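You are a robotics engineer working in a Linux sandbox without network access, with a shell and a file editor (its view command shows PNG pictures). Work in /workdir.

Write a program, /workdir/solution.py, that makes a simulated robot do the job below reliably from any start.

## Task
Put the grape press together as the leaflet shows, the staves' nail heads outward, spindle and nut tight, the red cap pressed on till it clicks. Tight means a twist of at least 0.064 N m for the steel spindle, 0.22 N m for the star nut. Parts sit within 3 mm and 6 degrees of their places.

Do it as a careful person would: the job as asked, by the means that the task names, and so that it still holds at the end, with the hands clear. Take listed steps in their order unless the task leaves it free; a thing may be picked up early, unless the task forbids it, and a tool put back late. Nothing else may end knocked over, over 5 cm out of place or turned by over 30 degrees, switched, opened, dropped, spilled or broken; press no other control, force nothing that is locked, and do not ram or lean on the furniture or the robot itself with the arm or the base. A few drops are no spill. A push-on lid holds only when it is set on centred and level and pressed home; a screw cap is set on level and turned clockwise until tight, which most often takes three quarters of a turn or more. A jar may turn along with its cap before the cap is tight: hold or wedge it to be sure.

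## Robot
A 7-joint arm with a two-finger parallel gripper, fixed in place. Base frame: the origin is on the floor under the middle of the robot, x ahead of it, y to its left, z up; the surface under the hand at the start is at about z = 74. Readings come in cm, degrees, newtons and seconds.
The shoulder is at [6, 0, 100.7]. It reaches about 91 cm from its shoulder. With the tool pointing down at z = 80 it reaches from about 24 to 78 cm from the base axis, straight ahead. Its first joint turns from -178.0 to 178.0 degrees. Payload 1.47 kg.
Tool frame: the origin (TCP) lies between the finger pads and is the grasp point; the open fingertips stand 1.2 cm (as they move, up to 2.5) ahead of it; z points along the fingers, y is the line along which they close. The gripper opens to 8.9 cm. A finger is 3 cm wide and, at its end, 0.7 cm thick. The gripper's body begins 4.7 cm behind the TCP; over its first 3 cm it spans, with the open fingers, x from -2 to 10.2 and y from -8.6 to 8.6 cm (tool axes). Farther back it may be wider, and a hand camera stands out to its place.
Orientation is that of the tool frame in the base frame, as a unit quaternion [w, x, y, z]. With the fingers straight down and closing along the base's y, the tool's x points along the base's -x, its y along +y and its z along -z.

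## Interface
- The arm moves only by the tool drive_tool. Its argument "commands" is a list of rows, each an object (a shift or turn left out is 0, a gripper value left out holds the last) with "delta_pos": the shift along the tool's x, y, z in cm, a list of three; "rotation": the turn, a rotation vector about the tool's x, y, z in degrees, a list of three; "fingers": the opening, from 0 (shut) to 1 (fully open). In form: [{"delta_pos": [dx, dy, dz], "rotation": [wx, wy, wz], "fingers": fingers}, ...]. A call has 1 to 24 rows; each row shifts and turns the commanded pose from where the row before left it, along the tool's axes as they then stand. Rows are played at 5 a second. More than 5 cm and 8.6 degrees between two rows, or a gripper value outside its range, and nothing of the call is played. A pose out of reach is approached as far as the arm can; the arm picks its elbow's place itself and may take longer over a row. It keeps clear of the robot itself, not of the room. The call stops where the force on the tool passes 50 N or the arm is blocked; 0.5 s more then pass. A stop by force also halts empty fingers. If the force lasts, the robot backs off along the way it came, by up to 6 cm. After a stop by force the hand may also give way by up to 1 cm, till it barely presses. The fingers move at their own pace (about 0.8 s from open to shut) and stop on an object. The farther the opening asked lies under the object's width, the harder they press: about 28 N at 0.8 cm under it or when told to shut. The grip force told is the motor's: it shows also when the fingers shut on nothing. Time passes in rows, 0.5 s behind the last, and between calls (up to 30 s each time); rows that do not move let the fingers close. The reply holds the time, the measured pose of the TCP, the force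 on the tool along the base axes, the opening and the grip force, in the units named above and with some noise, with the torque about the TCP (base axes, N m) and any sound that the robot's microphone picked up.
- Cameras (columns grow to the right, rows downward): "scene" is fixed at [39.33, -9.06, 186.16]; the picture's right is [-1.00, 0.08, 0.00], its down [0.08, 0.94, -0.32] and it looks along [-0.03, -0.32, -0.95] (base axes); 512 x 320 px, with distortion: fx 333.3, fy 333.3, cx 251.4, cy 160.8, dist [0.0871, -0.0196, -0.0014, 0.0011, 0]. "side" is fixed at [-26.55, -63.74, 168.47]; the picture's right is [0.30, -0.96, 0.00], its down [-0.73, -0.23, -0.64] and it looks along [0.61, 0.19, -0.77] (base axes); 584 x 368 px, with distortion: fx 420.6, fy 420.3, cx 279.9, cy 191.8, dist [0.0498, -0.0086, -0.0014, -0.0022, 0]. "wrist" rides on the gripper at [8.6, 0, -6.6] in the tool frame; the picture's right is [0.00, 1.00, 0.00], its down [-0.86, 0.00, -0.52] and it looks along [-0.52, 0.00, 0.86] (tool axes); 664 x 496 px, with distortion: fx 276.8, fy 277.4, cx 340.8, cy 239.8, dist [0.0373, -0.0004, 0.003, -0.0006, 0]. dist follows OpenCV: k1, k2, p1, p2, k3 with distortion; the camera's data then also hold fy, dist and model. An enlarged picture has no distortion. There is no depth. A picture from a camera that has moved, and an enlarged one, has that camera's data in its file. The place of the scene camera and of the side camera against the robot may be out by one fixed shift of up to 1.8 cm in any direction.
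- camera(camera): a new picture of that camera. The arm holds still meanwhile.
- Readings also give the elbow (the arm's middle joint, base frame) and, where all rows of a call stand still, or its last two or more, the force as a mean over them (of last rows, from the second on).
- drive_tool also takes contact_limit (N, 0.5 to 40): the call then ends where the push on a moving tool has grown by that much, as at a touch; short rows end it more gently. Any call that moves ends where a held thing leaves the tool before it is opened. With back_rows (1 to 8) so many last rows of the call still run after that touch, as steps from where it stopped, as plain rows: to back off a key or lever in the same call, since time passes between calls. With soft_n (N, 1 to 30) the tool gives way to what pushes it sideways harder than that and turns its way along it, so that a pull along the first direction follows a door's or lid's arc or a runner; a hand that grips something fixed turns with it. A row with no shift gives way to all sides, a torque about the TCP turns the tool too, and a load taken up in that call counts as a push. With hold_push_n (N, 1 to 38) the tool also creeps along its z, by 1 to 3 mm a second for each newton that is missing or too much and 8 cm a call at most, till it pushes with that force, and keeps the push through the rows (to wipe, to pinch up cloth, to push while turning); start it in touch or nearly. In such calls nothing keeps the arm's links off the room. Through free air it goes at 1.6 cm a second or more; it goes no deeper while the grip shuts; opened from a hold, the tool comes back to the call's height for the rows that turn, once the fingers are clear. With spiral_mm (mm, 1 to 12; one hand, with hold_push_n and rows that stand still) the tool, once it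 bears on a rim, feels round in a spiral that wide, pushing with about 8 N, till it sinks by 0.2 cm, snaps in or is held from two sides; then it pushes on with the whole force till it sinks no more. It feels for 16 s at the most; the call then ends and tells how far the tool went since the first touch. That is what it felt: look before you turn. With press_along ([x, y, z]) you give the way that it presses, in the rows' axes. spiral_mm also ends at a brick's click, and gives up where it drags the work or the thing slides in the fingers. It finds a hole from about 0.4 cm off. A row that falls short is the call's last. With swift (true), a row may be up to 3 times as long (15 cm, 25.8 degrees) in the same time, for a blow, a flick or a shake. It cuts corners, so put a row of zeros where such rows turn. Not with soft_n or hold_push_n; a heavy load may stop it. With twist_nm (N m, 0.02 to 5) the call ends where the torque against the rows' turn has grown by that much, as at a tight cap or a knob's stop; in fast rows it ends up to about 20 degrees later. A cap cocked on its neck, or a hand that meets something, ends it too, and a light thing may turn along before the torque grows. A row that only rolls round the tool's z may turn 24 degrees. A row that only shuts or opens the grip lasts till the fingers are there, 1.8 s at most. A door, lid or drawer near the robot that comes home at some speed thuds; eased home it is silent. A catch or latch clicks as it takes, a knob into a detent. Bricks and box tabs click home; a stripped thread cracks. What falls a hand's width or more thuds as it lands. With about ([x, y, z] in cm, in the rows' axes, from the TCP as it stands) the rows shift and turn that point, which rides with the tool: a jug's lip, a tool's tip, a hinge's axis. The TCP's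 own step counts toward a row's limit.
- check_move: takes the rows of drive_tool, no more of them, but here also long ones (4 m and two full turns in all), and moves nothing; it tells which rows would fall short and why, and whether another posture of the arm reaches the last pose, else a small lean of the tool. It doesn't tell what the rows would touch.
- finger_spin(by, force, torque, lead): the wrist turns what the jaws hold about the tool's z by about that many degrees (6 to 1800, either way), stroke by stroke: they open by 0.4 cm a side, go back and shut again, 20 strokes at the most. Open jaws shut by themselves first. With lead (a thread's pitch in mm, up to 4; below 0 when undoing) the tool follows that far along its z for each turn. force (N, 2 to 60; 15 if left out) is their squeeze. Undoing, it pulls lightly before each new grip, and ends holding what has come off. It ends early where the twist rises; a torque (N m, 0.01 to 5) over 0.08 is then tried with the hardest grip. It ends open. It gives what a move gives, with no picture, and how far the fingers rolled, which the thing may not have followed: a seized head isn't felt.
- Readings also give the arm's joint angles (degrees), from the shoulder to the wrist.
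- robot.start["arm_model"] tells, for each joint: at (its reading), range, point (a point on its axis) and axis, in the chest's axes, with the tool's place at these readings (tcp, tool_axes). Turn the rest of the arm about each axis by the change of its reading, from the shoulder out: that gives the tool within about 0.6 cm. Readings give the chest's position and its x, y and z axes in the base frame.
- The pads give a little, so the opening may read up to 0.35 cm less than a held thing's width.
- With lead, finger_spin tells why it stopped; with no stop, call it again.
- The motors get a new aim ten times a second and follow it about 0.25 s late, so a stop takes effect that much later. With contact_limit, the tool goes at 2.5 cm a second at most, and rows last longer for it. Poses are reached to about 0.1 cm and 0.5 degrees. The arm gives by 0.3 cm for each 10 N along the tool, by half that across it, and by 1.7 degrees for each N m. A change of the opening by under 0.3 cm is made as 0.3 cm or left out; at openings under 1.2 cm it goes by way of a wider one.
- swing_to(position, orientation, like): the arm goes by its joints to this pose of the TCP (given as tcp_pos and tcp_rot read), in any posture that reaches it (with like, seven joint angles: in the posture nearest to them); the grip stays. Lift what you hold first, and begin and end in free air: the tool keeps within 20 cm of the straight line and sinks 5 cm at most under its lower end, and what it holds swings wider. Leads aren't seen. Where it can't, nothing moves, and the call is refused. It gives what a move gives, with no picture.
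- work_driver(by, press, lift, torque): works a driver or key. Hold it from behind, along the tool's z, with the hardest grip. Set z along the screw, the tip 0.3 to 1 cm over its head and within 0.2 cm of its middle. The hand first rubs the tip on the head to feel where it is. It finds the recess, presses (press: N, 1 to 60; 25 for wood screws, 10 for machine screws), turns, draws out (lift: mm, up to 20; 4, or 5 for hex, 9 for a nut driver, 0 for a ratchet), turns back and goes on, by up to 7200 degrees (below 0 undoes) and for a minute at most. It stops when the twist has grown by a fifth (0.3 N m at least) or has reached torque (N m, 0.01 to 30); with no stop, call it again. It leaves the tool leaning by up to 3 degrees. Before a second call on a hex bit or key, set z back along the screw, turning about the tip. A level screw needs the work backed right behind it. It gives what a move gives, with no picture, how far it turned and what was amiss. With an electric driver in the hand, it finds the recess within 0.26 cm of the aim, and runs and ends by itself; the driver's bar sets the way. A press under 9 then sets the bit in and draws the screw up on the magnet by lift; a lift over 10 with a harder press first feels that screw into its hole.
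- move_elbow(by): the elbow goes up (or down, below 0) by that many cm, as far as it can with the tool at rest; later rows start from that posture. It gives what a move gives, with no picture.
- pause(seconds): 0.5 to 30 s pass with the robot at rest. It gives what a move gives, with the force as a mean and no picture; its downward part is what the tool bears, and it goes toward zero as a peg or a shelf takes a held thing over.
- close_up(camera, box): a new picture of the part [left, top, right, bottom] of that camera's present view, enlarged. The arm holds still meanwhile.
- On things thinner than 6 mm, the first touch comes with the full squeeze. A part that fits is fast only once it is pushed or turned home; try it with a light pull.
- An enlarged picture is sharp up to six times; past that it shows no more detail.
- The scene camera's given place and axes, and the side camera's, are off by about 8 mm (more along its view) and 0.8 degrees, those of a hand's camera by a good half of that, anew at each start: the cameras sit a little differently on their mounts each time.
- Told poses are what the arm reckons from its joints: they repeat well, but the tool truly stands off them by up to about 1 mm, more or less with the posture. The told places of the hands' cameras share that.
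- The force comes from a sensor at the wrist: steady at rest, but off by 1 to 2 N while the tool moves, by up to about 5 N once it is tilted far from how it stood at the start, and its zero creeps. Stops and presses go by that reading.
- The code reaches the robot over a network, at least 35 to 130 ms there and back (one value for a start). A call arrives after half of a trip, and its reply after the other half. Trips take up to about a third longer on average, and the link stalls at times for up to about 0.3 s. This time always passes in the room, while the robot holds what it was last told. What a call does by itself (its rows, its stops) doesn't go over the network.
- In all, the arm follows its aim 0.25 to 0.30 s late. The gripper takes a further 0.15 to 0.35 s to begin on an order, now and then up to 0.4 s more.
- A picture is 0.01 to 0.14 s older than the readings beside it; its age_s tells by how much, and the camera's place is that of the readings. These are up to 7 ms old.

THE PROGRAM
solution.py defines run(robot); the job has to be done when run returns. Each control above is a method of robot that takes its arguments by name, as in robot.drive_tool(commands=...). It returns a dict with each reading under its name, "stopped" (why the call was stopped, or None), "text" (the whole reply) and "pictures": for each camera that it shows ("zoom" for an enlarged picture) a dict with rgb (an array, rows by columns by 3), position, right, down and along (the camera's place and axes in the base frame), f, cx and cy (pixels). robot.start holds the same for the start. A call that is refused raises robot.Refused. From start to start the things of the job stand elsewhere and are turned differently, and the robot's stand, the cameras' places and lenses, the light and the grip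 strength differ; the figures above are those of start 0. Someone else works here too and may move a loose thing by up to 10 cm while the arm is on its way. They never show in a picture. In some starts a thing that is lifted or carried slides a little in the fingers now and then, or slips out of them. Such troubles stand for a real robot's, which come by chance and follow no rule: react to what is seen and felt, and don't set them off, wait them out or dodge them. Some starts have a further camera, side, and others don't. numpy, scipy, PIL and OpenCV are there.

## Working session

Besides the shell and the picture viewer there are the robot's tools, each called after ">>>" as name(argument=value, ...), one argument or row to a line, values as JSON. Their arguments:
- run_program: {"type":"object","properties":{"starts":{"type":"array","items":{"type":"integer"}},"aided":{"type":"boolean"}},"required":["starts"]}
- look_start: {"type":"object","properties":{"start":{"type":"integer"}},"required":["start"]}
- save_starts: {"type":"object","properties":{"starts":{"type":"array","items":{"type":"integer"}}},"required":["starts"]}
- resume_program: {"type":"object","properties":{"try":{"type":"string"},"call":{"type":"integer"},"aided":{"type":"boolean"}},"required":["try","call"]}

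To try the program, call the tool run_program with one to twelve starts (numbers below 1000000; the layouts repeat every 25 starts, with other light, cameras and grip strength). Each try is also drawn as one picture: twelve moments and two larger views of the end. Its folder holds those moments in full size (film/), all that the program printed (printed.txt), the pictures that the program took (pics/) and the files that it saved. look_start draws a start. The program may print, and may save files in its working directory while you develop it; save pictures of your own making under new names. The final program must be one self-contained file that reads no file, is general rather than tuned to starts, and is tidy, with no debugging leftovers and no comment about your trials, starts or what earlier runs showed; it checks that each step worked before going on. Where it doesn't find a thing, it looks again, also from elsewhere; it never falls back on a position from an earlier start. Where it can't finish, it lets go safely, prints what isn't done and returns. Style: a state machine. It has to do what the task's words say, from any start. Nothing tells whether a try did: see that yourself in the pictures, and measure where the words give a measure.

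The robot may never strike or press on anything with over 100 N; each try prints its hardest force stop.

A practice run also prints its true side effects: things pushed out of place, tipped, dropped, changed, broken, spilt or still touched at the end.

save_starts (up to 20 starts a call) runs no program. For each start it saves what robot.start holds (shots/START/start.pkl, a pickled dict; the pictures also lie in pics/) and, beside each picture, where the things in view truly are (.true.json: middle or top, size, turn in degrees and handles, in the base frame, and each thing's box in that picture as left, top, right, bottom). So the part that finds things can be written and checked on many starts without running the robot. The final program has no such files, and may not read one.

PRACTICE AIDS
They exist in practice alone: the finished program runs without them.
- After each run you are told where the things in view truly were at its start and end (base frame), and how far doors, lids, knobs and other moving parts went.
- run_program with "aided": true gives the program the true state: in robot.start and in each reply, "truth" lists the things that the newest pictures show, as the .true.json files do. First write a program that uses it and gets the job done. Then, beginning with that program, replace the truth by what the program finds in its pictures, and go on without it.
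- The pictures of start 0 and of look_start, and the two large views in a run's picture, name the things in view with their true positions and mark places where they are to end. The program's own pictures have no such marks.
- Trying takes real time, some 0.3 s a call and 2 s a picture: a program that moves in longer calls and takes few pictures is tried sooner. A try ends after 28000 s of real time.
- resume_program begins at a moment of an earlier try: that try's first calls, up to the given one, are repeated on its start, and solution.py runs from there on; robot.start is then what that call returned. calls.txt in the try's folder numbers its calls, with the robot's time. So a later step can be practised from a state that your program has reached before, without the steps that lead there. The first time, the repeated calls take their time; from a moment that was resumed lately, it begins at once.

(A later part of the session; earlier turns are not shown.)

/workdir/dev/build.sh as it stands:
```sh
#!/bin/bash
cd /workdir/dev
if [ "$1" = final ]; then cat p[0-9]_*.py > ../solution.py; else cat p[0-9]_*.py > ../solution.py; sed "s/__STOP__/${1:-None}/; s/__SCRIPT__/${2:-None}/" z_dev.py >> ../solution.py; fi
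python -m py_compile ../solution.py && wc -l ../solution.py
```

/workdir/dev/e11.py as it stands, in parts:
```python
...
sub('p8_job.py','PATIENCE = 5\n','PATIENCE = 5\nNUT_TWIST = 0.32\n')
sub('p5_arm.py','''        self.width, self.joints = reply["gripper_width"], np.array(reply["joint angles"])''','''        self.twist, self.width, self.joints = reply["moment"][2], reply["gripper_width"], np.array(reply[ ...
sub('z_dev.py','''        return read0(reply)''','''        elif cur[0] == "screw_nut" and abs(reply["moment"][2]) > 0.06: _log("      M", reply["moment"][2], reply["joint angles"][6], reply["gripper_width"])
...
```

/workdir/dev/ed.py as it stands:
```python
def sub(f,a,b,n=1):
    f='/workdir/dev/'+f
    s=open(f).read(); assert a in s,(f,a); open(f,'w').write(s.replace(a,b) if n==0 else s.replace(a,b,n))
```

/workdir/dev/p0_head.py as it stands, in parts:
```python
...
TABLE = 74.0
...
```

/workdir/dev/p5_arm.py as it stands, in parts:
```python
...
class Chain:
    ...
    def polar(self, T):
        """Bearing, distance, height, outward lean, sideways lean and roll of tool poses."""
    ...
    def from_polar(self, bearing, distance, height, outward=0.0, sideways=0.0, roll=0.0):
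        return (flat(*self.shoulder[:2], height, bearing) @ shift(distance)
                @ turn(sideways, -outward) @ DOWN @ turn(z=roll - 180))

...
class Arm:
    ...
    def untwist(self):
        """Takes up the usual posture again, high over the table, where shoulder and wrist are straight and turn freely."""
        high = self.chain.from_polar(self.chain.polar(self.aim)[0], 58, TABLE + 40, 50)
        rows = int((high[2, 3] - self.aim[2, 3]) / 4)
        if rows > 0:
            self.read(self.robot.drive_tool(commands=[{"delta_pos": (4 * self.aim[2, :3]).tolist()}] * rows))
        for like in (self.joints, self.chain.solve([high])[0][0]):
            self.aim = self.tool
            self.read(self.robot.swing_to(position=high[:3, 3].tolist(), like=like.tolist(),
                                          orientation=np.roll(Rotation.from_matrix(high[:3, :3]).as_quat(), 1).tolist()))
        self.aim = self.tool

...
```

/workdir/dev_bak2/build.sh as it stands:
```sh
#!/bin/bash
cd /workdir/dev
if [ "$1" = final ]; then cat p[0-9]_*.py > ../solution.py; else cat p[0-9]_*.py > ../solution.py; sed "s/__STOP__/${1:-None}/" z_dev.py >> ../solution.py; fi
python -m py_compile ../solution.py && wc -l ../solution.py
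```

```bash
cd /workdir/dev && sed -n 340,660p p8_job.py; cat z_dev.py
```

```text
            arm.fingers(plan.opening)
            raise Trouble(f"the fingers missed the {thing.kind.name}")
        if thing is world.pan:
            return self.slide
        slip = (inv(arm.tool) @ plan.take)[:3, 3] * (1, 0, 1)
        arm.load = thing.kind, shift(*slip) @ inv(plan.grip)
        self.origin = Seat(thing.kind, thing.base, [inv(thing.base.pose) @ plan.source if thing.base else plan.source], 1.25)
        thing.put(None)
        self.examined = None
        if arm.line(shift(z=2) @ arm.aim, step=0.7, contact_limit=15):
            raise Trouble(f"the {thing.kind.name} is caught")
        return self.carry

    def slide(self):
        """Draws the press nearer by its rim."""
        arm, pan, plan = self.arm, self.world.pan, self.plan
        start = arm.tool
        arm.line(shift(*plan.leave[:2, 3] - plan.take[:2, 3]) @ arm.aim, step=0.5, contact_limit=38)
        arm.line(arm.tool)
        arm.fingers(plan.release)
        pan.put(shift(*arm.tool[:2, 3] - start[:2, 3]) @ pan.pose)
        arm.line(shift(z=4) @ arm.aim)
        arm.fingers(FULL_OPENING)
        if not self.eyes.follow(pan, self.eyes.inspect(pan.middle, (0,), 20), (1, 1, 0.03, 0.05, 0.05, 5)):
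            self.lost = pan
        self.moves = 0
        return self.choose

    # ---- putting it in its seat

    def seated_tool(self):
        """The tool's pose when the load is in its seat."""
        return self.seat.frame @ self.place @ inv(self.arm.load[1])

    def carry(self):
        """Brings the load over its seat, and measures both it and the seat in one picture."""
        arm, world, eyes, seat = self.arm, self.world, self.eyes, self.seat
        leave = self.seated_tool()
        eyes.travel(shift(z=max(world.lift(leave, arm.width, world.points(), arm.load), seat.mouth + 2)) @ leave)
        view = eyes.look()
        if arm.width < self.plan.least:
            arm.load = None
            raise Dropped("it is no longer between the fingers")
        local = eyes.held(view, self.tries >= 2)
        if local is not None:
            arm.load = seat.kind, local
        if np.linalg.norm(rotvec(inv(leave) @ self.seated_tool())) > 10:
            return self.feel
        if seat.base and not eyes.follow(seat.base, [view]):
            self.lost = seat.base
            raise Trouble(f"the {seat.base.kind.name} is not where it was")
        self.free_force = arm.force
        self.aside = (seat.frame @ self.place)[:2, :2] @ PROBES[self.tries] * (seat.base is not None)
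        return self.lower

    def lower(self):
        """Lowers the load, slowly where it enters and where it comes to rest, and gives way to what guides it."""
        arm, seat = self.arm, self.seat
        leave = self.seated_tool()
        short = min(rise(leave, hand_boxes(self.plan.release), self.world.points(), 0.1), seat.drop)
        end = short if short > 0.05 else -0.25
        low, high = np.array(seat.swerve) @ (seat.frame @ self.place)[:2, :2].T

        def at(height):
            return shift(*self.aside + low + (high - low) * ramp(height, 2.6, 5.5), height) @ leave

        heights = [arm.aim[2, 3] - leave[2, 3]]
        while heights[-1] > end:
            careful = -0.7 < heights[-1] - seat.mouth < 0.9 or heights[-1] < end + 0.8
            heights.append(max(heights[-1] - (0.17 if careful else 0.5), end))
        arm.line(at(heights[0]), step=1.0)
        stopped = arm.follow([at(height) for height in heights[1:]], contact_limit=TOUCH)
        reached = arm.tool[2, 3] - leave[2, 3]
        if not stopped or reached < short + seat.play:
            return self.start_thread if seat.kind is SPINDLE and seat.travel else self.release
        if reached < min(heights[0], seat.mouth) - 0.15:
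            self.aside += (arm.tool - at(reached))[:2, 3] + GIVE * (arm.force - self.free_force)[:2]
            return self.lower
        return self.feel

    def feel(self):
        """The load bears on something: feels for the hole with a stubby thing, or looks again and tries a little aside."""
        arm, seat = self.arm, self.seat
        leave = self.seated_tool()
        self.tries += 1
        if self.tries == len(PROBES):
            raise Trouble(f"the {seat.kind.name} does not go in")
        if seat.base is self.world.stand and arm.tool[2, 3] - leave[2, 3] < seat.mouth - 0.7 and self.tries < 6:
            return self.stir
        if seat.kind in STUBBY and seat.base and self.tries % 2 and arm.tool[2, 3] - leave[2, 3] < seat.mouth + 0.5:
            arm.rest(3, hold_push_n=8, spiral_mm=4, press_along=(-arm.aim[2, :3]).tolist())
            if arm.tool[2, 3] - leave[2, 3] < seat.mouth - 0.3:
                self.aside = (arm.tool - leave)[:2, 3]
                return self.lower
        arm.line(shift(z=1) @ arm.aim, step=0.5)
        return self.carry

    def stir(self):
        """The spindle's shoulder bears on the stand: narrowing circles of its stub draw the stand right under it."""
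        arm = self.arm
        centre = shift(z=0.35) @ arm.tool
        arm.follow([centre] + [shift(*circle(r, 1, 30 * k)[0]) @ centre for k, r in enumerate(np.linspace(0.22, 0.08, 84))] + [centre])
        self.aside = (centre - self.seated_tool())[:2, 3]
        return self.lower

    def release(self):
        arm, seat = self.arm, self.seat
        arm.load = None
        self.thing.put(seat.frame @ self.place, seat.base)
        arm.fingers(self.plan.release)
        return self.fasten if seat.travel else self.check

    def check(self):
        """Backs off and sees whether the thing sits in its seat."""
        arm, world, eyes, thing, seat = self.arm, self.world, self.eyes, self.thing, self.seat
        thing.put(shift(z=-seat.travel) @ seat.frame @ self.place, seat.base)
        arm.line(shift(z=max(world.lift(arm.aim, arm.width, world.points()), 5)) @ arm.aim, step=1.5)
        if seat not in self.steps:
            thing.doubtful = True
            return self.choose
        if not self.sits(thing, [eyes.look()]) and not self.sits(thing, eyes.inspect(thing.middle)):
            raise Trouble(f"the {thing.kind.name} does not sit in its place")
        self.done.append(thing)
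        self.setbacks = self.moves = 0
        return self.choose

    def sits(self, thing, views):
        """Whether the pictures show a thing where it is taken to be."""
        if thing.base and not self.eyes.follow(thing.base, views):
            return False
        T, share = self.eyes.refit(thing, views, (0.08, 0.08, 0.4, 2, 2, 2), (0.5, 0.35) + FINE, frame=thing.pose)
        x, y, z = apply(T, thing.kind.centre) - thing.middle
        return share > 0.35 and np.hypot(x, y) < 0.3 and -0.5 < z < 0.33 and thing.kind.offset(T, thing.pose)[1] < 5

    # ---- fastening

    def fasten(self):
        return {SPINDLE: self.screw_spindle, NUT: self.screw_nut, CAP: self.press_cap}[self.seat.kind]

    def way_left(self):
        """How much farther the thing has to go down until it is fast."""
        return (self.thing.pose - self.seat.frame @ self.place)[2, 3] + self.seat.travel

    def start_thread(self):
        """Turns the spindle into the first of its thread, and tries it with a light pull."""
        arm = self.arm
        axis = shift(*apply(arm.tool @ arm.load[1], (0, 0, 0)))
        start = shift(z=-0.1) @ arm.aim
        sweep = 200 if tilt_of(arm.aim) > 172 and arm.joints[6] < -55 else 90
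        arm.follow([axis @ turn(z=-a) @ inv(axis) @ start for a in np.arange(0, sweep + 1, 7.5)], twist_nm=0.3)
        bearing = arm.aim
        arm.line(shift(z=0.2) @ bearing)
        if not arm.line(shift(z=1.1) @ bearing, step=0.12, contact_limit=5):
            return self.feel
        arm.line(bearing)
        return self.release

    def stroke(self, width, sink, twist):
        """Rolls back with open fingers, grips and turns three quarters. True if the twist ended it."""
        arm = self.arm
        arm.fingers(width + 1.1)
        arm.roll(-90 * np.floor((arm.chain.polar(arm.aim)[5] + 150) / 90))
        arm.raise_elbow()
        arm.fingers(width - 1.0)
        arm.rest(2)
        arm.line(shift(*GIVE * arm.force[:2]) @ arm.aim)
        by = 150 - arm.chain.polar(arm.aim)[5]
        return arm.roll(by, sink=sink * by / 360, twist_nm=twist) is not None

    def upright_over(self, local, width):
        """Brings the open hand, pointing straight down, to a pose in the frame of the thing."""
        arm = self.arm
        goal = self.thing.pose @ local @ DOWN @ shift(z=-tip(width))
        rolls = [goal @ turn(z=a) for a in range(0, 360, 90)]
        goal = min(rolls, key=lambda T: abs(arm.chain.polar(T)[5] - arm.chain.polar(arm.aim)[5]))
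        if tilt_of(arm.aim) < 178 or np.linalg.norm((goal - arm.aim)[:3, 3]) > 1.5:
            self.eyes.travel(shift(z=5) @ goal)
            if arm.line(goal, step=0.7, contact_limit=TOUCH):
                raise Trouble(f"the fingers met the {self.thing.kind.name}")

    def screw_spindle(self):
        arm = self.arm
        self.upright_over(shift(z=10.7), 1.2)
        home = arm.aim[2, 3] - self.way_left()
        for _ in range(12):
            twisted = self.stroke(1.2, 0.15, 0.07)
            if arm.aim[2, 3] < home + (0.3 if twisted else -0.1):
                break
        arm.fingers(2.4)
        arm.roll(-arm.chain.polar(arm.aim)[5])
        for _ in range(4):
            stopped = arm.read(arm.robot.finger_spin(by=720, force=20, torque=0.1, lead=1.5))
            arm.aim = arm.tool
            if stopped and "torque asked" in stopped:
                return self.check
        raise Trouble("the spindle does not come tight")

    def screw_nut(self):
        arm = self.arm
        self.upright_over(shift(z=0.55), 5.4)
        lowest = arm.aim[2, 3] - self.way_left() - 0.1
        for _ in range(20):
            if self.stroke(5.4, 0.175 if arm.aim[2, 3] > lowest else 0, 0.13) and self.tighten():
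                self.place = self.place @ turn(z=wrap(yaw_of(inv(self.thing.pose) @ arm.tool @ DOWN), 90))
                arm.fingers(6.5)
                return self.check
        raise Trouble("the star nut does not come tight")

    def tighten(self):
        """Turns the nut in small steps and reads the twist at rest. True once that is well over what is asked."""
        arm = self.arm
        arm.fingers(6.5)
        arm.roll(-90 * np.round(arm.chain.polar(arm.aim)[5] / 90))
        arm.rest(2)
        free = arm.twist
        arm.fingers(4.4)
        for step in range(40):
            arm.roll(2)
            twist = abs(arm.twist - free)
            if step >= 2 and twist > NUT_TWIST:
                return True
            if step >= 20 and twist < 0.06:
                break
        return False

    def press_cap(self):
        """Presses the cap with the shut fingertips, a little harder each time, until it clicks."""
        arm = self.arm
        self.eyes.travel(shift(z=3) @ arm.aim)
        arm.fingers(0)
        top = shift(*apply(self.thing.pose, (0, 0, 1.8))) @ turn(z=yaw_of(arm.aim @ DOWN)) @ DOWN @ shift(z=-tip(0))
        self.eyes.travel(shift(z=1.5) @ top)
        arm.line(shift(z=-0.2) @ top, step=0.17, contact_limit=TOUCH)
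        for _ in range(18):
            clicked = any("snap" in sound or "click" in sound for sound in arm.heard)
            if clicked or arm.force[2] > 46:
                break
            arm.line(shift(*GIVE * arm.force[:2], -0.12) @ arm.aim)
        arm.line(shift(z=2) @ arm.aim, step=0.5)
        arm.fingers(4)
        if not clicked:
            raise Trouble("the cap did not click")
        return self.check

    # ---- trouble, and the end

    def troubled(self, state, trouble):
        print(f"Trouble in '{state.__name__}': {trouble}")
        self.setbacks += 1
        if self.thing in self.world.parts and self.thing not in self.done:
            self.thing.doubtful = True
            self.thing.failures += not isinstance(trouble, Dropped)
        if state in (self.let_go, self.park):
            return self.park if state == self.let_go else self.report
        if self.setbacks > PATIENCE + 2:
            return self.let_go
        return self.trace_drop if isinstance(trouble, Dropped) else self.recover

    def recover(self):
        """Gets clear, and has a thing in the hand put back where it came from."""
        arm = self.arm
        if not arm.load and arm.reply["grip_force"] > 3:
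            arm.fingers(arm.width + 1.2)
        if arm.twisted():
            arm.untwist()
        else:
            arm.line(shift(z=3) @ arm.tool, step=1.0)
        if arm.load:
            self.seat, self.place, self.tries = self.origin, self.origin.places[0], 0
            self.plan.release = self.plan.opening
            return self.carry
        return self.let_go if self.setbacks > PATIENCE else self.restart

    def trace_drop(self):
        """A thing has left the hand: sees whether it fell into its seat or back into its old place."""
        arm, thing = self.arm, self.thing
        thing.hint, thing.barren = arm.tool[:3, 3] * (1, 1, 0) + (0, 0, TABLE), []
        arm.line(shift(z=3) @ arm.tool, step=1.0)
        arm.fingers(self.plan.opening)
        for seat, place in ((self.seat, self.place), (self.origin, self.origin.places[0])):
            thing.put(seat.frame @ place, seat.base)
            if np.linalg.norm((thing.middle - thing.hint)[:2]) < 9 and self.sits(thing, self.eyes.inspect(thing.middle)):
                return self.release if seat is self.seat else self.choose
        thing.put(None)
        return self.choose

    def review(self):
        """A last look at the parts that show on the finished press."""
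        views = self.eyes.inspect(apply(self.world.pan.pose, (5, 0, 12)), (-80, 0, 80), 18)
        self.amiss = [thing for thing in self.done if thing.kind in (STAVE, HOOP, CAP, CUP, SPOUT) and not self.sits(thing, views)]
        return self.park

    def let_go(self):
        """Gives up. A thing in the hand is first lowered till it stands on what is under it."""
        arm = self.arm
        if arm.load:
            depth = apply(arm.tool @ arm.load[1], arm.load[0].dots)[:, 2].min() - TABLE + 0.3
            arm.line(shift(z=-depth) @ arm.aim, step=0.4, contact_limit=TOUCH)
            arm.load = None
            arm.fingers(arm.width + 1.2)
            arm.line(shift(z=8) @ arm.aim, step=1.0)
        return self.park

    def park(self):
        arm = self.arm
        self.eyes.travel(arm.chain.from_polar(self.bearing, 45, TABLE + 36))
        return self.report

    def report(self):
        missing = [seat.kind.name for seat in self.steps[len(self.done):]] if self.steps else ["all of it"]
        missing += [f"{thing.kind.name} (not seen in its place at the end)" for thing in self.amiss]
        print("Not done: " + ", ".join(missing) if missing else "The press is put together.")


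def run(robot):
    Job(robot).run()


# ================================================================ development wrapper
import pickle as _pk, time as _tm, traceback as _tb
np.set_printoptions(precision=2, suppress=True, linewidth=220)
STOP_AT = __STOP__
SCRIPT = __SCRIPT__
_LOG = []
def _log(*a):
    with open("log.txt", "a") as f: print(*a, file=f)
def _snap(job):
    w = job.world; names = {id(w.pan): 0, id(w.rack): 2, id(w.stand): 3}
    return dict(things=[(t.local, None if t.base is None else names[id(t.base)]) for t in (w.pan, w.leaflet, w.rack, w.stand, *w.parts)],
                outline=w.outline, mount=job.arm.mount, tone=job.eyes.tone, load=job.arm.load and (job.arm.load[0].name, job.arm.load[1]),
                thing=None if job.thing is None else ([w.pan, w.leaflet, w.rack, w.stand, *w.parts].index(job.thing)), done=[w.parts.index(t) for t in job.done])
def _mesh_name(m):
    for k in (PAN, RACK, STAND, SPINDLE, GRID, STAVE, HOOP, BOARD, PLATE, NUT, CAP, CUP, SPOUT):
        if m is k.mesh: return k.name
        if m.solids[0] is k.mesh.solids[0]: return k.name + "+"
    return "rack*"
def run(robot):
    global fit_pose, colour_share
    t0 = _tm.time(); job = Job(robot); arm = job.arm; cur = ["", 0]
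    fit0, col0 = fit_pose, colour_share
    def fit(mesh, T, views, sigma, reaches, covers=(), frame=None):
        U, s = fit0(mesh, T, views, sigma, reaches, covers, frame)
        if cur[0] not in ("survey", "calibrate", "identify"):
            c = mesh.centre(); F = pose(R=frame[:3, :3]) if frame is not None else np.eye(4)
            _log("      fit", _mesh_name(mesh), "r%.2f" % reaches[0], "s%.2f" % s, (apply(U, c) - apply(T, c)) @ F[:3, :3], rotvec(inv(F) @ U @ inv(T) @ F).round(1))
        return U, s
    def col(*a):
        s = col0(*a)
        if s < 0.6: _log("      colour %.2f" % s)
        return s
    fit_pose, colour_share = fit, col
    read0, pic0 = arm.read, arm.picture
    def read(reply):
        if reply.get("stopped") or reply.get("heard"):
            _log("      stop", str(reply.get("stopped"))[:110], reply.get("heard", ""), np.array(reply["tcp_pos"]), "F", reply["ft_force"], "M", reply["moment"], "w", reply["gripper_width"])
        elif cur[0] == "screw_nut" and abs(reply["moment"][2]) > 0.06: _log("      M", reply["moment"][2], reply["joint angles"][6], reply["gripper_width"])
        if "short" in reply.get("text", ""): _log("      text", reply["text"][:300].replace("\n", " "))
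        return read0(reply)
    def picture():
        v = pic0(); cur[1] += 1
        _log("      pic", cur[1], "err", (arm.tool - arm.aim)[:3, 3], "q", arm.joints.round().astype(int))
        with open("meta.pkl", "ab") as f:
            _pk.dump(dict(_snap(job), n=cur[1], state=cur[0], tool=v.tool, width=arm.width, lens=(v.f, v.c, v.dist), png=cv2.imencode(".png", v.rgb)[1]), f)
        return v
    arm.read, arm.picture = read, picture
    _pk.dump({k: v for k, v in robot.start.items() if k != "pictures"} | {"pictures": {"scene": {k: v for k, v in robot.start["pictures"]["scene"].items() if k != "rgb"}}}, open("start.pkl", "wb"))
    rng = np.random.default_rng(int(abs(robot.start["tcp_pos"][0] * 100) + robot.start["pictures"]["wrist"]["rgb"].sum()) % 100000)
    out0, lead0 = job.eyes.make_out, leaders; rated = []
    def lead(kind, R, count):
        if isinstance(R, list): rated[:] = [R]
        return lead0(kind, R, count)
    def make_out(thing, search, places):
        c = cur[0]; cur[0] = "identify"; rated.clear(); T = out0(thing, search, places); cur[0] = c
        if rated: _log("      out", thing.kind.name, *["%.2f %s %s" % ([m for m, X in rated[0] if X is U][0], apply(U, thing.kind.centre).round(1), -U[2, :3]) for U in lead0(thing.kind, rated[0], 2)])
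        return T
    globals()["leaders"], job.eyes.make_out = lead, make_out
    pending = {}
    def inject():
        leave = job.seated_tool()
        R = [arm.aim] + job.world.route(arm.aim, shift(z=max(job.world.lift(leave, arm.width, job.world.points(), arm.load), job.seat.mouth + 2)) @ leave, arm.width, arm.load)
        L = rng.uniform(2, 20); P = []
        for a, b in zip(R, R[1:]):
            d = np.linalg.norm((b - a)[:3, 3])
            if d >= L: P.append(shift(*(b - a)[:3, 3] * L / d) @ a); break
            P.append(b); L -= d
        arm.line(*P); arm.line(arm.aim @ turn(*rng.normal(0, 3, 3)))
        _log("      INJECT", arm.load[0].name, (arm.aim - job.plan.take)[:3, 3].round(1))
        arm.load = None; arm.fingers(job.plan.width + 1.5)
        raise Dropped("injected")
    state = job.survey
    while state:
        if SCRIPT and job.steps and not pending:
            job.steps = [job.steps[abs(k) - 1] for k in SCRIPT]; pending = {id(s): k < 0 for s, k in zip(job.steps, SCRIPT)}
        if SCRIPT and state == job.let_go and job.steps and not arm.load and len(job.done) < len(job.steps):
            _log("   GAVE UP", job.steps.pop(len(job.done)).kind.name); job.setbacks = job.moves = 0; state = job.choose
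            job.thing.failures = 99
        if state == job.carry and job.steps and pending.get(id(job.steps[len(job.done)])) and job.thing.kind is job.steps[len(job.done)].kind:
            pending[id(job.steps[len(job.done)])] = False; state = inject
        cur[0] = state.__name__
        extra = ""
        if cur[0] == "approach":
            extra = f"{job.thing.kind.name} w{job.plan.width:.1f}{'~' * job.plan.loose} o{job.plan.opening:.1f} take {arm.chain.polar(job.plan.take).round()} leave {arm.chain.polar(job.plan.leave).round()} -> {job.seat.base.kind.name if job.seat.base else 'table%d' % tilt_of(job.plan.target)}"
        if cur[0] in ("release", "feel", "start_thread") and arm.load:
            extra = f"{(arm.tool - job.seated_tool())[:3, 3]} F {arm.force}"
        if cur[0] == "lower": extra = f"{job.aside}" if job.aside.any() else ""
        if cur[0] == "carry": extra = f"w {arm.width} F {arm.force}"
        _log(f"{arm.reply['t']:.0f}/{_tm.time() - t0:.0f} [{len(job.done)}] {cur[0]}", extra)
        if cur[0] == STOP_AT or STOP_AT == len(job.done): break
        try:
            state = state()
        except (Trouble, robot.Refused) as trouble:
            _log("   TROUBLE", trouble); state = job.troubled(state, trouble)
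        except Exception:
            _log(_tb.format_exc()); print(_tb.format_exc()[-600:]); break
    _pk.dump(_snap(job), open("end.pkl", "wb"))
    print("done", len(job.done), "t", arm.reply["t"], "real", round(_tm.time() - t0))
```

```bash
cd /workdir/dev && python - <<'E'
from ed import sub
sub('p5_arm.py','from_polar(self.chain.polar(self.aim)[0], 58, TABLE + 40, 50)','from_polar(self.chain.polar(self.aim)[0], 62, TABLE + 37, 53)')
E
cat ed.py; ./build.sh; (timeout 550 python t28.py 0 1 2 3 4 5 > /tmp/a.txt 2>&1 &) ; timeout 550 python t28.py 6 7 8 9 10 11 > /tmp/b.txt 2>&1; sleep 5; cat /tmp/a.txt /tmp/b.txt
```

```text
def sub(f,a,b,n=1):
    f='/workdir/dev/'+f
    s=open(f).read(); assert a in s,(f,a); open(f,'w').write(s.replace(a,b) if n==0 else s.replace(a,b,n))
2204 ../solution.py
0 63.1 spin grid(w2.2 36,-1|36,-3)[9s] stav stav(w0.8 5,9|5,-9) stav(w0.8 -4,-9|6,8) 5st stav(w0.8 3,9|-6,8) stav(w0.8 12,28|2,30) hoop boar(w4.0 9,5|10,-1) boar>0(w4.0 30,0|30,1) boar>0 boar plat nut cap cup spou>22(w2.5 35,-13|-4,37) spou(w2.5 2,-23|0,0) 28
1 69.5 hoop>0 plat>0 nut>0 SLIDE 8.8 spin grid(w2.2 36,3|36,-4) 5st stav stav stav(w0.8 2,10|7,7) stav>rack(w2.8 20,-2|20,-2) stav stav>rack(w2.8 20,-3|20,-2) stav hoop boar boar>0(w1.4 38,13|-10,39) boar plat nut cap cup spou>22(w2.5 7,-2|0,7) spou(w2.5 2,-23|0,0) 27
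2 62.7 spin grid(w2.2 36,-6|36,5)[11s] stav stav(w0.8 4,9|4,-9) stav(w0.8 -3,-9|7,7) stav(w0.8 4,9|8,-6) 5st stav hoop boar boar>0(w1.4 19,-7|-2,-20) boar plat nut cap cup spou>0(w5.6 29,5|4,20) spou 38
3 61.3 spin grid(w2.2 36,6|35,6)[12s] 5st stav stav stav(w0.8 6,8|8,6) stav(w0.8 6,8|-5,9) stav(w0.8 18,24|6,29) hoop boar boar>0(w1.4 19,6|-3,-20) boar plat nut cap cup spou(w2.5 16,-17|0,0) 32
4 53.1 spin grid(w2.2 36,-6|36,3)[14s] 5st stav stav stav(w0.8 5,9|8,5) stav(w0.8 11,28|-12,28) stav(w0.8 13,27|9,29) hoop boar boar plat nut cap cup spou>22(w2.5 5,-5|-1,7)[6s] spou(w2.5 1,-23|0,0) 35
5 64.6 hoop>0 plat>0 SLIDE 3.7 spin grid(w2.2 35,-10|35,-6)[13s] 5st stav stav stav(w0.8 4,9|8,6) stav(w0.8 11,28|-15,26) stav(w0.8 16,37|7,39) hoop boar boar plat nut cap cup spou>22 spou(w2.5 0,-23|0,0) 32
6 56.1 spin grid(w2.2 36,-5|36,-2)[13s] 5st 5st hoop boar boar plat nut cap cup spou>0(w5.6 -31,-15|-4,30) spou 39
7 54.8 spin grid(w2.2 35,6|36,-3)[12s] 5st 5st hoop(w1.0 10,1|2,10) boar>0 boar boar plat nut cap cup spou(w2.5 -18,-14|0,0) 25
8 63.0 spin grid(w2.2 36,-2|36,-4)[7s] stav stav(w0.8 6,8|4,-9) stav(w0.8 -5,-9|6,8) stav(w0.8 5,8|9,-5) 5st stav hoop boar boar plat nut cap cup spou(w2.5 -9,9|1,-10) 21
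9 59.4 spin grid(w2.2 19,-31|36,4)[17s] 5st stav stav stav(w0.8 6,8|8,6) stav(w0.8 10,17|-8,18) stav(w0.8 22,33|10,39) hoop boar boar(w4.0 3,10|-10,2) plat nut cap cup spou(w2.5 -16,-17|0,0) 33
10 67.6 hoop>0 cap>0 SLIDE 6.7 spin grid(w2.2 36,-1|36,-6)[12s] 5st stav stav(w0.8 5,9|-9,4) stav(w0.8 5,9|7,7) stav(w0.8 13,27|-15,26) stav(w0.8 19,35|7,39) hoop boar boar plat nut cap cup spou(w2.5 8,-21|0,0) 30
11 60.3 spin grid(w2.2 36,-4|35,-6)[10s] 5st stav stav stav stav>rack(w2.8 10,-1|10,-1) stav stav>rack(w2.8 10,-1|10,-1) stav hoop boar boar(w4.0 27,-13|29,6) plat nut cap cup(w5.5 10,-1|8,-6) spou(w2.5 12,-2|0,0) 41
```

>>> run_program(
  starts=[50,51,52,55,56,60],
)

```text
start 50: the program ran to its end; ended at 1255 s after 679 calls; force stops 0; side effects: none; picture: runs/026_start50/film.png
truly, at the start (base frame, cm): press pan middle [51.2, -43.7, 78.3], turned -134.0 degrees; oak stave middle [60.5, -13.8, 79.2], turned -135.0 degrees; oak stave middle [64.0, -17.3, 79.2], turned -135.0 degrees; oak stave middle [67.5, -20.9, 79.2], turned -135.0 degrees; oak stave middle [71.1, -24.4, 79.2], turned -135.0 degrees; oak stave middle [74.6, -27.9, 79.2], turned -135.0 degrees; oak stave middle [56.9, -17.3, 79.2], turned -135.0 degrees; oak stave middle [60.5, -20.9, 79.2], turned -135.0 degrees; oak stave middle [64.0, -24.4, 79.2], turned -135.0 degrees; oak stave middle [67.5, -27.9, 79.2], turned -135.0 degrees; oak stave middle [71.1, -31.5, 79.2], turned -135.0 degrees; drain grid middle [33.7, -68.9, 75.7], turned 89.0 degrees; iron hoop middle [42.9, -25.2, 74.7], turned -131.0 degrees; pressing board middle [27.0, -56.5, 78.0], turned -133.0 degrees; pressing board middle [22.4, -81.0, 78.0], turned -168.0 degrees; thrust plate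 middle [29.1, -39.0, 74.5], turned -119.0 degrees
truly, at the end (base frame, cm): press pan middle [51.2, -43.7, 78.3], turned -134.0 degrees; oak stave middle [60.4, -40.9, 85.4], turned 83.0 degrees; oak stave middle [59.7, -37.4, 85.4], turned 118.0 degrees; oak stave middle [57.1, -35.0, 85.4], turned 154.0 degrees; oak stave middle [53.6, -34.5, 85.4], turned -170.0 degrees; oak stave middle [50.3, -36.2, 85.4], turned -133.0 degrees; oak stave middle [58.8, -44.2, 85.4], turned 46.0 degrees; oak stave middle [55.7, -45.9, 85.4], turned 10.0 degrees; oak stave middle [52.1, -45.4, 85.4], turned -25.0 degrees; oak stave middle [49.5, -42.9, 85.4], turned -62.0 degrees; oak stave middle [48.8, -39.4, 85.4], turned -98.0 degrees; drain grid middle [54.7, -40.2, 82.7], turned 116.0 degrees; iron hoop middle [54.6, -40.2, 88.9], turned -134.0 degrees; pressing board middle [56.6, -42.1, 86.6], turned -134.0 degrees; pressing board middle [52.6, -38.4, 86.6], turned 46.0 degrees; thrust plate middle [54.7, -40.2, 91.1], turned -115.0 degrees
Trouble in 'carry': it slipped out of the fingers
The press is put together.
done 20 t 1255.4 real 1688

start 51: the program ran to its end; ended at 1415 s after 793 calls; force stops 0; side effects: none; picture: runs/026_start51/film.png
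truly, at the start (base frame, cm): press pan middle [58.0, 45.8, 78.3], turned -50.0 degrees; oak stave middle [20.7, 54.4, 79.2], turned -27.0 degrees; oak stave middle [23.0, 58.8, 79.2], turned -27.0 degrees; oak stave middle [25.3, 63.2, 79.2], turned -27.0 degrees; oak stave middle [27.6, 67.7, 79.2], turned -27.0 degrees; oak stave middle [29.9, 72.1, 79.2], turned -27.0 degrees; oak stave middle [25.1, 52.1, 79.2], turned -27.0 degrees; oak stave middle [27.4, 56.5, 79.2], turned -27.0 degrees; oak stave middle [29.7, 60.9, 79.2], turned -27.0 degrees; oak stave middle [32.0, 65.4, 79.2], turned -27.0 degrees; oak stave middle [34.3, 69.8, 79.2], turned -27.0 degrees; drain grid middle [81.8, 34.7, 75.7], turned -44.0 degrees; iron hoop middle [35.6, 39.4, 74.7], turned -48.0 degrees; pressing board middle [69.9, 19.9, 78.0], turned -34.0 degrees; pressing board middle [88.3, 19.7, 78.0], turned 31.0 degrees; thrust plate middle [49.7, 31.0, 74.5], turned -53.0 degrees
truly, at the end (base frame, cm): press pan middle [52.5, 40.4, 78.3], turned -48.0 degrees; oak stave middle [50.4, 49.7, 85.4], turned 168.0 degrees; oak stave middle [46.8, 49.4, 85.4], turned -156.0 degrees; oak stave middle [44.2, 47.0, 85.4], turned -120.0 degrees; oak stave middle [43.4, 43.4, 85.4], turned -84.0 degrees; oak stave middle [44.9, 40.1, 85.4], turned -48.0 degrees; oak stave middle [53.6, 47.9, 85.4], turned 132.0 degrees; oak stave middle [55.0, 44.6, 85.4], turned 95.0 degrees; oak stave middle [54.2, 41.2, 85.4], turned 60.0 degrees; oak stave middle [51.5, 38.8, 85.4], turned 24.0 degrees; oak stave middle [48.0, 38.4, 85.4], turned -11.0 degrees; drain grid middle [49.2, 44.0, 82.7], turned -21.0 degrees; iron hoop middle [49.1, 44.2, 88.9], turned -48.0 degrees; pressing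 board middle [51.3, 45.8, 86.6], turned -48.0 degrees; pressing board middle [47.2, 42.2, 86.6], turned 132.0 degrees; thrust plate middle [49.3, 44.1, 91.1], turned -33.0 degrees
Trouble in 'grasp': the fingers met something on their way to the drain grid
Trouble in 'grasp': the fingers met something on their way to the drain grid
Trouble in 'grasp': the fingers met something on their way to the hoop
Not done: cup (not seen in its place at the end)
done 20 t 1415.2 real 1821

start 52: the program ran to its end; ended at 1143 s after 638 calls; force stops 0; side effects: none; picture: runs/026_start52/film.png
truly, at the start (base frame, cm): press pan middle [68.0, 2.5, 78.3], turned -95.0 degrees; oak stave middle [47.5, 29.2, 79.2], turned -80.0 degrees; oak stave middle [52.4, 30.0, 79.2], turned -80.0 degrees; oak stave middle [57.4, 30.9, 79.2], turned -80.0 degrees; oak stave middle [62.3, 31.7, 79.2], turned -80.0 degrees; oak stave middle [67.2, 32.6, 79.2], turned -80.0 degrees; oak stave middle [48.3, 24.3, 79.2], turned -80.0 degrees; oak stave middle [53.3, 25.1, 79.2], turned -80.0 degrees; oak stave middle [58.2, 26.0, 79.2], turned -80.0 degrees; oak stave middle [63.1, 26.8, 79.2], turned -80.0 degrees; oak stave middle [68.1, 27.6, 79.2], turned -80.0 degrees; drain grid middle [72.2, -25.0, 75.7], turned -110.0 degrees; iron hoop middle [47.8, 4.9, 74.7], turned -87.0 degrees; pressing board middle [57.9, -21.1, 78.0], turned -89.0 degrees; pressing board middle [72.4, -41.7, 78.0], turned 128.0 degrees; thrust plate middle [50.4, -29.6, 74.5], turned 12.0 degrees
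truly, at the end (base frame, cm): press pan middle [68.0, 2.5, 78.3], turned -95.0 degrees; oak stave middle [73.4, 10.4, 85.4], turned 121.0 degrees; oak stave middle [70.6, 12.6, 85.4], turned 157.0 degrees; oak stave middle [67.1, 13.0, 85.4], turned -167.0 degrees; oak stave middle [64.1, 11.2, 85.4], turned -131.0 degrees; oak stave middle [62.6, 7.9, 85.4], turned -95.0 degrees; oak stave middle [74.2, 6.8, 85.4], turned 85.0 degrees; oak stave middle [72.8, 3.6, 85.4], turned 49.0 degrees; oak stave middle [69.7, 1.7, 85.4], turned 13.0 degrees; oak stave middle [66.1, 2.1, 85.4], turned -24.0 degrees; oak stave middle [63.4, 4.4, 85.4], turned -59.0 degrees; drain grid middle [68.4, 7.4, 82.7], turned -57.0 degrees; iron hoop middle [68.4, 7.3, 88.9], turned -95.0 degrees; pressing board middle [71.2, 7.2, 86.6], turned -95.0 degrees; pressing board middle [65.9, 7.7, 86.6], turned 85.0 degrees; thrust plate middle [68.5, 7.4, 91.1], turned 37.0 degrees
The press is put together.
done 20 t 1142.5 real 1602

start 55: the program ran to its end; ended at 1181 s after 669 calls; force stops 0; side effects: none; picture: runs/026_start55/film.png
truly, at the start (base frame, cm): press pan middle [46.4, 49.7, 78.3], turned -44.0 degrees; oak stave middle [18.6, 57.7, 79.2], turned -45.0 degrees; oak stave middle [22.2, 61.3, 79.2], turned -45.0 degrees; oak stave middle [25.7, 64.8, 79.2], turned -45.0 degrees; oak stave middle [29.2, 68.4, 79.2], turned -45.0 degrees; oak stave middle [32.8, 71.9, 79.2], turned -45.0 degrees; oak stave middle [22.2, 54.2, 79.2], turned -45.0 degrees; oak stave middle [25.7, 57.7, 79.2], turned -45.0 degrees; oak stave middle [29.2, 61.3, 79.2], turned -45.0 degrees; oak stave middle [32.8, 64.8, 79.2], turned -45.0 degrees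; oak stave middle [36.3, 68.4, 79.2], turned -45.0 degrees; drain grid middle [68.2, 30.5, 75.7], turned -111.0 degrees; iron hoop middle [28.7, 39.4, 74.7], turned -37.0 degrees; pressing board middle [61.1, 22.0, 78.0], turned -41.0 degrees; pressing board middle [71.9, 7.7, 78.0], turned -132.0 degrees; thrust plate middle [46.0, 28.3, 74.5], turned -65.0 degrees
truly, at the end (base frame, cm): press pan middle [44.2, 47.6, 78.3], turned -44.0 degrees; oak stave middle [41.4, 56.8, 85.4], turned 173.0 degrees; oak stave middle [37.9, 56.0, 85.4], turned -152.0 degrees; oak stave middle [35.4, 53.5, 85.4], turned -115.0 degrees; oak stave middle [34.9, 49.9, 85.4], turned -80.0 degrees; oak stave middle [36.7, 46.7, 85.4], turned -43.0 degrees; oak stave middle [44.7, 55.2, 85.4], turned 136.0 degrees; oak stave middle [46.4, 52.0, 85.4], turned 100.0 degrees; oak stave middle [45.9, 48.4, 85.4], turned 64.0 degrees; oak stave middle [43.4, 45.9, 85.4], turned 28.0 degrees; oak stave middle [39.9, 45.2, 85.4], turned -7.0 degrees; drain grid middle [40.6, 51.0, 82.7], turned -75.0 degrees; iron hoop middle [40.7, 51.0, 88.9], turned -43.0 degrees; pressing board middle [42.6, 53.0, 86.6], turned -44.0 degrees; pressing board middle [38.7, 49.0, 86.6], turned 136.0 degrees; thrust plate middle [40.7, 51.0, 91.1], turned -83.0 degrees
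Trouble in 'press_cap': the cap did not click
The press is put together.
done 20 t 1181.0 real 1628

start 56: the program ran to its end; ended at 1100 s after 641 calls; force stops 0; side effects: none; picture: runs/026_start56/film.png
truly, at the start (base frame, cm): press pan middle [62.1, 0.9, 78.3], turned -87.0 degrees; oak stave middle [44.6, 30.2, 79.2], turned -90.0 degrees; oak stave middle [49.6, 30.2, 79.2], turned -90.0 degrees; oak stave middle [54.6, 30.3, 79.2], turned -90.0 degrees; oak stave middle [59.6, 30.3, 79.2], turned -90.0 degrees; oak stave middle [64.6, 30.3, 79.2], turned -90.0 degrees; oak stave middle [44.7, 25.2, 79.2], turned -90.0 degrees; oak stave middle [49.7, 25.2, 79.2], turned -90.0 degrees; oak stave middle [54.7, 25.3, 79.2], turned -90.0 degrees; oak stave middle [59.7, 25.3, 79.2], turned -90.0 degrees; oak stave middle [64.7, 25.3, 79.2], turned -90.0 degrees; drain grid middle [62.5, -23.9, 75.7], turned 112.0 degrees; iron hoop middle [40.2, 8.0, 74.7], turned -80.0 degrees; pressing board middle [43.8, -26.0, 78.0], turned -177.0 degrees; pressing board middle [59.5, -39.4, 78.0], turned 84.0 degrees; thrust plate middle [44.5, -16.1, 74.5], turned -79.0 degrees
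truly, at the end (base frame, cm): press pan middle [62.1, 0.9, 78.3], turned -87.0 degrees; oak stave middle [66.2, 9.4, 85.4], turned 129.0 degrees; oak stave middle [63.3, 11.3, 85.4], turned 165.0 degrees; oak stave middle [59.7, 11.1, 85.4], turned -158.0 degrees; oak stave middle [56.9, 8.9, 85.4], turned -122.0 degrees; oak stave middle [56.0, 5.4, 85.4], turned -87.0 degrees; oak stave middle [67.6, 6.0, 85.4], turned 93.0 degrees; oak stave middle [66.7, 2.6, 85.4], turned 57.0 degrees; oak stave middle [64.0, 0.4, 85.4], turned 21.0 degrees; oak stave middle [60.4, 0.1, 85.4], turned -15.0 degrees; oak stave middle [57.3, 2.1, 85.4], turned -51.0 degrees; drain grid middle [61.8, 5.8, 82.7], turned 145.0 degrees; iron hoop middle [61.9, 5.7, 88.9], turned -85.0 degrees; pressing board middle [64.6, 5.9, 86.6], turned -85.0 degrees; pressing board middle [59.2, 5.5, 86.6], turned 94.0 degrees; thrust plate middle [61.9, 5.7, 91.1], turned -45.0 degrees
The press is put together.
done 20 t 1100.2 real 1643

start 60: the program ran to its end; ended at 1314 s after 729 calls; force stops 0; side effects: none; picture: runs/026_start60/film.png
truly, at the start (base frame, cm): press pan middle [45.1, 54.4, 78.3], turned -41.0 degrees; oak stave middle [13.8, 60.5, 79.2], turned -45.0 degrees; oak stave middle [17.3, 64.0, 79.2], turned -45.0 degrees; oak stave middle [20.9, 67.5, 79.2], turned -45.0 degrees; oak stave middle [24.4, 71.1, 79.2], turned -45.0 degrees; oak stave middle [27.9, 74.6, 79.2], turned -45.0 degrees; oak stave middle [17.3, 56.9, 79.2], turned -45.0 degrees; oak stave middle [20.9, 60.5, 79.2], turned -45.0 degrees; oak stave middle [24.4, 64.0, 79.2], turned -45.0 degrees; oak stave middle [27.9, 67.5, 79.2], turned -45.0 degrees;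 oak stave middle [31.5, 71.1, 79.2], turned -45.0 degrees; drain grid middle [65.1, 37.5, 75.7], turned -18.0 degrees; iron hoop middle [25.2, 42.9, 74.7], turned -41.0 degrees; pressing board middle [58.4, 25.3, 78.0], turned -176.0 degrees; pressing board middle [71.6, 14.3, 78.0], turned -140.0 degrees; thrust plate middle [40.9, 16.7, 74.5], turned -30.0 degrees
truly, at the end (base frame, cm): press pan middle [41.5, 50.4, 78.3], turned -40.0 degrees; oak stave middle [38.1, 59.3, 85.4], turned 176.0 degrees; oak stave middle [34.6, 58.4, 85.4], turned -147.0 degrees; oak stave middle [32.3, 55.7, 85.4], turned -112.0 degrees; oak stave middle [32.0, 52.1, 85.4], turned -76.0 degrees; oak stave middle [34.0, 49.0, 85.4], turned -40.0 degrees; oak stave middle [41.5, 58.0, 85.4], turned 140.0 degrees; oak stave middle [43.3, 54.9, 85.4], turned 104.0 degrees; oak stave middle [43.1, 51.3, 85.4], turned 68.0 degrees; oak stave middle [40.7, 48.6, 85.4], turned 32.0 degrees; oak stave middle [37.3, 47.7, 85.4], turned -4.0 degrees; drain grid middle [37.7, 53.6, 82.7], turned 4.0 degrees; iron hoop middle [37.6, 53.5, 88.9], turned -40.0 degrees; pressing board middle [39.5, 55.6, 86.6], turned -40.0 degrees; pressing board middle [36.0, 51.6, 86.6], turned 140.0 degrees; thrust plate middle [37.7, 53.5, 91.1], turned -10.0 degrees
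Trouble in 'press_cap': the cap did not click
Trouble in 'press_cap': the cap did not click
The press is put together.
done 20 t 1314.0 real 1887
```

```bash
cd /workdir/dev; cat lg.py; for s in 50 51 52 55 56 60; do echo "== $s"; grep -n -A40 "screw_nut" ../runs/026_start$s/log.txt | grep -E "screw_nut|  M |stop|check" | cut -c1-150 | tail -14; done
```

```text
import sys,re,glob
s=sys.argv[1]; d='/workdir/runs/'+s if '_' in s else sorted(glob.glob(f'/workdir/runs/*_start{s}'))[-1]
a,b=(float(x) for x in sys.argv[2].split('-')) if len(sys.argv)>2 else (0,1e9)
out=[];t=0
for l in open(d+'/log.txt'):
    l=re.sub(r'\s+',' ',l.strip()).replace('[ ','[').replace(' ]',']').replace('-0. ','0 ').replace('0. ','0 ').replace('-0.]','0]').replace('0.]','0]').replace('0.','.').replace(', ',' ')
    l=re.sub(r'stopped in row \d+: ','',l); l=re.sub(r'the force on the tool changed.*?\[','TOUCH [',l); l=re.sub(r'the torque grew.*?\[','TWIST [',l); l=re.sub(r'(\d)\. ',r'\1 ',l)
    m=re.match(r'(\d+)/\d+ \[(\d+)\] (\w+)(.*)',l)
    if m:
        t=int(m[1])
        if a<=t<=b and m[3] not in('choose','prepare'): out.append(('\n%d[%s] '%(t,m[2]) if m[3] in('approach','find','examine','recover','carry','check','feel') else ' | ')+m[3].upper()+m[4])
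    elif a<=t<=b:
        if l.startswith('pic') and '-v' not in sys.argv: l='#'+l.split()[1]
        out.append('; '+l.replace('fit ',''))
print(''.join(out))
== 50
374:882/1051 [16] screw_nut 
375-      stop stopped in row 4: the torque grew by the amount asked; the commanded pose is now the measured one  [ 54.59 -40.18  94.35] F [0.1, -0.4,
376-      M 0.22 22.1 5.41
377-      M 0.24 23.8 5.41
378-      M 0.24 25.8 5.41
379-      M 0.26 27.4 5.41
380-      M 0.28 29.5 5.41
381-      M 0.32 31.2 5.41
382-988/1347 [16] check 
397-      stop stopped in row 13: the force on the tool changed by as much as was asked; the commanded pose now lies on the r  [ 54.53 -40.19  97.7 ] 
399-      stop stopped in row 3: the force on the tool changed by as much as was asked; the commanded pose now lies on the ro  [ 54.53 -40.17  97.73] 
401-      stop stopped in row 3: it sank and bears again, or is held from two sides; the commanded pose is now the measured o snap [ 54.5  -40.13  97.
406-1031/1408 [17] check 
== 51
480-      stop stopped in row 4: the torque grew by the amount asked; the commanded pose is now the measured one  [49.15 44.11 94.48] F [-0.3, 0.0, 1.
481-      M 0.18 21.3 5.4
482-      M 0.22 22.8 5.4
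483-      M 0.21 24.9 5.4
484-      M 0.23 26.9 5.4
485-      M 0.26 28.6 5.4
486-      M 0.27 30.8 5.4
487-      M 0.31 32.2 5.4
488-      M 0.34 34.4 5.4
489-1212/1562 [16] check 
504-      stop stopped in row 14: the force on the tool changed by as much as was asked; the commanded pose now lies on the r  [49.15 44.15 97.23] F [
508-      stop stopped in row 11: the force on the tool changed by as much as was asked; the commanded pose now lies on the r  [49.09 44.12 98.93] F [
509-      stop None snap [49.03 44.13 98.79] F [-2.0, -1.9, 17.4] M [-0.07, 0.02, -0.01] w 0.0
510-1254/1640 [17] check 
== 52
337-      M 0.23 25.7 5.4
338-      M 0.23 27.8 5.4
339-      M 0.25 29.3 5.4
340-      M 0.27 31.5 5.4
341-      M 0.29 33.2 5.4
342-      M 0.27 34.8 5.4
343-      M 0.31 37.1 5.4
344-      M 0.33 38.8 5.4
345-      M 0.33 40.7 5.4
346-      M 0.3 42.7 5.4
347-      M 0.4 44.7 5.4
348-900/1265 [16] check 
366-      stop None snap [68.32  7.37 98.46] F [-2.0, -0.1, 17.5] M [0.12, 0.28, 0.01] w 0.0
367-941/1346 [17] check 
== 55
361:823/984 [16] screw_nut 
362-      stop stopped in row 5: the torque grew by the amount asked; the commanded pose is now the measured one  [40.59 50.99 94.4 ] F [-0.8, 0.1, 0.
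363-      M 0.24 31.1 5.43
364-      M 0.28 32.8 5.43
365-      M 0.29 34.7 5.43
366-      M 0.32 36.8 5.43
367-      M 0.33 38.6 5.43
368-923/1253 [16] check 
383-      stop stopped in row 14: the force on the tool changed by as much as was asked; the commanded pose now lies on the r  [40.53 50.96 97.09] F [
387-      stop None snap [40.57 50.82 98.5 ] F [-1.0, -1.4, 25.7] M [-0.19, 0.09, 0.0] w 0.0
400-1018/1425 [17] check 
== 56
379:789/1004 [16] screw_nut 
380-      stop stopped in row 4: the torque grew by the amount asked; the commanded pose is now the measured one  [61.77  5.67 94.45] F [-0.7, 0.0, 0.
381-      M 0.23 20.4 5.43
382-      M 0.24 22.2 5.43
383-      M 0.27 24.2 5.43
384-      M 0.21 26.2 5.43
385-      M 0.29 28.0 5.43
386-      M 0.24 29.8 5.43
387-      M 0.26 31.9 5.43
388-      M 0.31 33.8 5.43
389-      M 0.39 35.7 5.43
390-893/1328 [16] check 
408-      stop None snap [61.64  5.62 98.39] F [-2.1, -0.3, 20.6] M [-0.06, -0.03, 0.0] w 0.0
409-937/1406 [17] check 
== 60
435:912/1154 [16] screw_nut 
436-      stop stopped in row 4: the torque grew by the amount asked; the commanded pose is now the measured one  [37.68 53.54 94.66] F [0.4, 1.1, 0.6
437-      M 0.21 21.3 5.43
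438-      M 0.23 22.5 5.43
439-      M 0.24 24.3 5.43
440-      M 0.26 26.2 5.43
441-      M 0.29 28.2 5.43
442-      M 0.3 30.1 5.43
443-      M 0.32 31.8 5.43
444-      M 0.32 33.8 5.43
445-      M 0.33 35.6 5.43
446-      M 0.36 37.8 5.43
447-1024/1462 [16] check 
```

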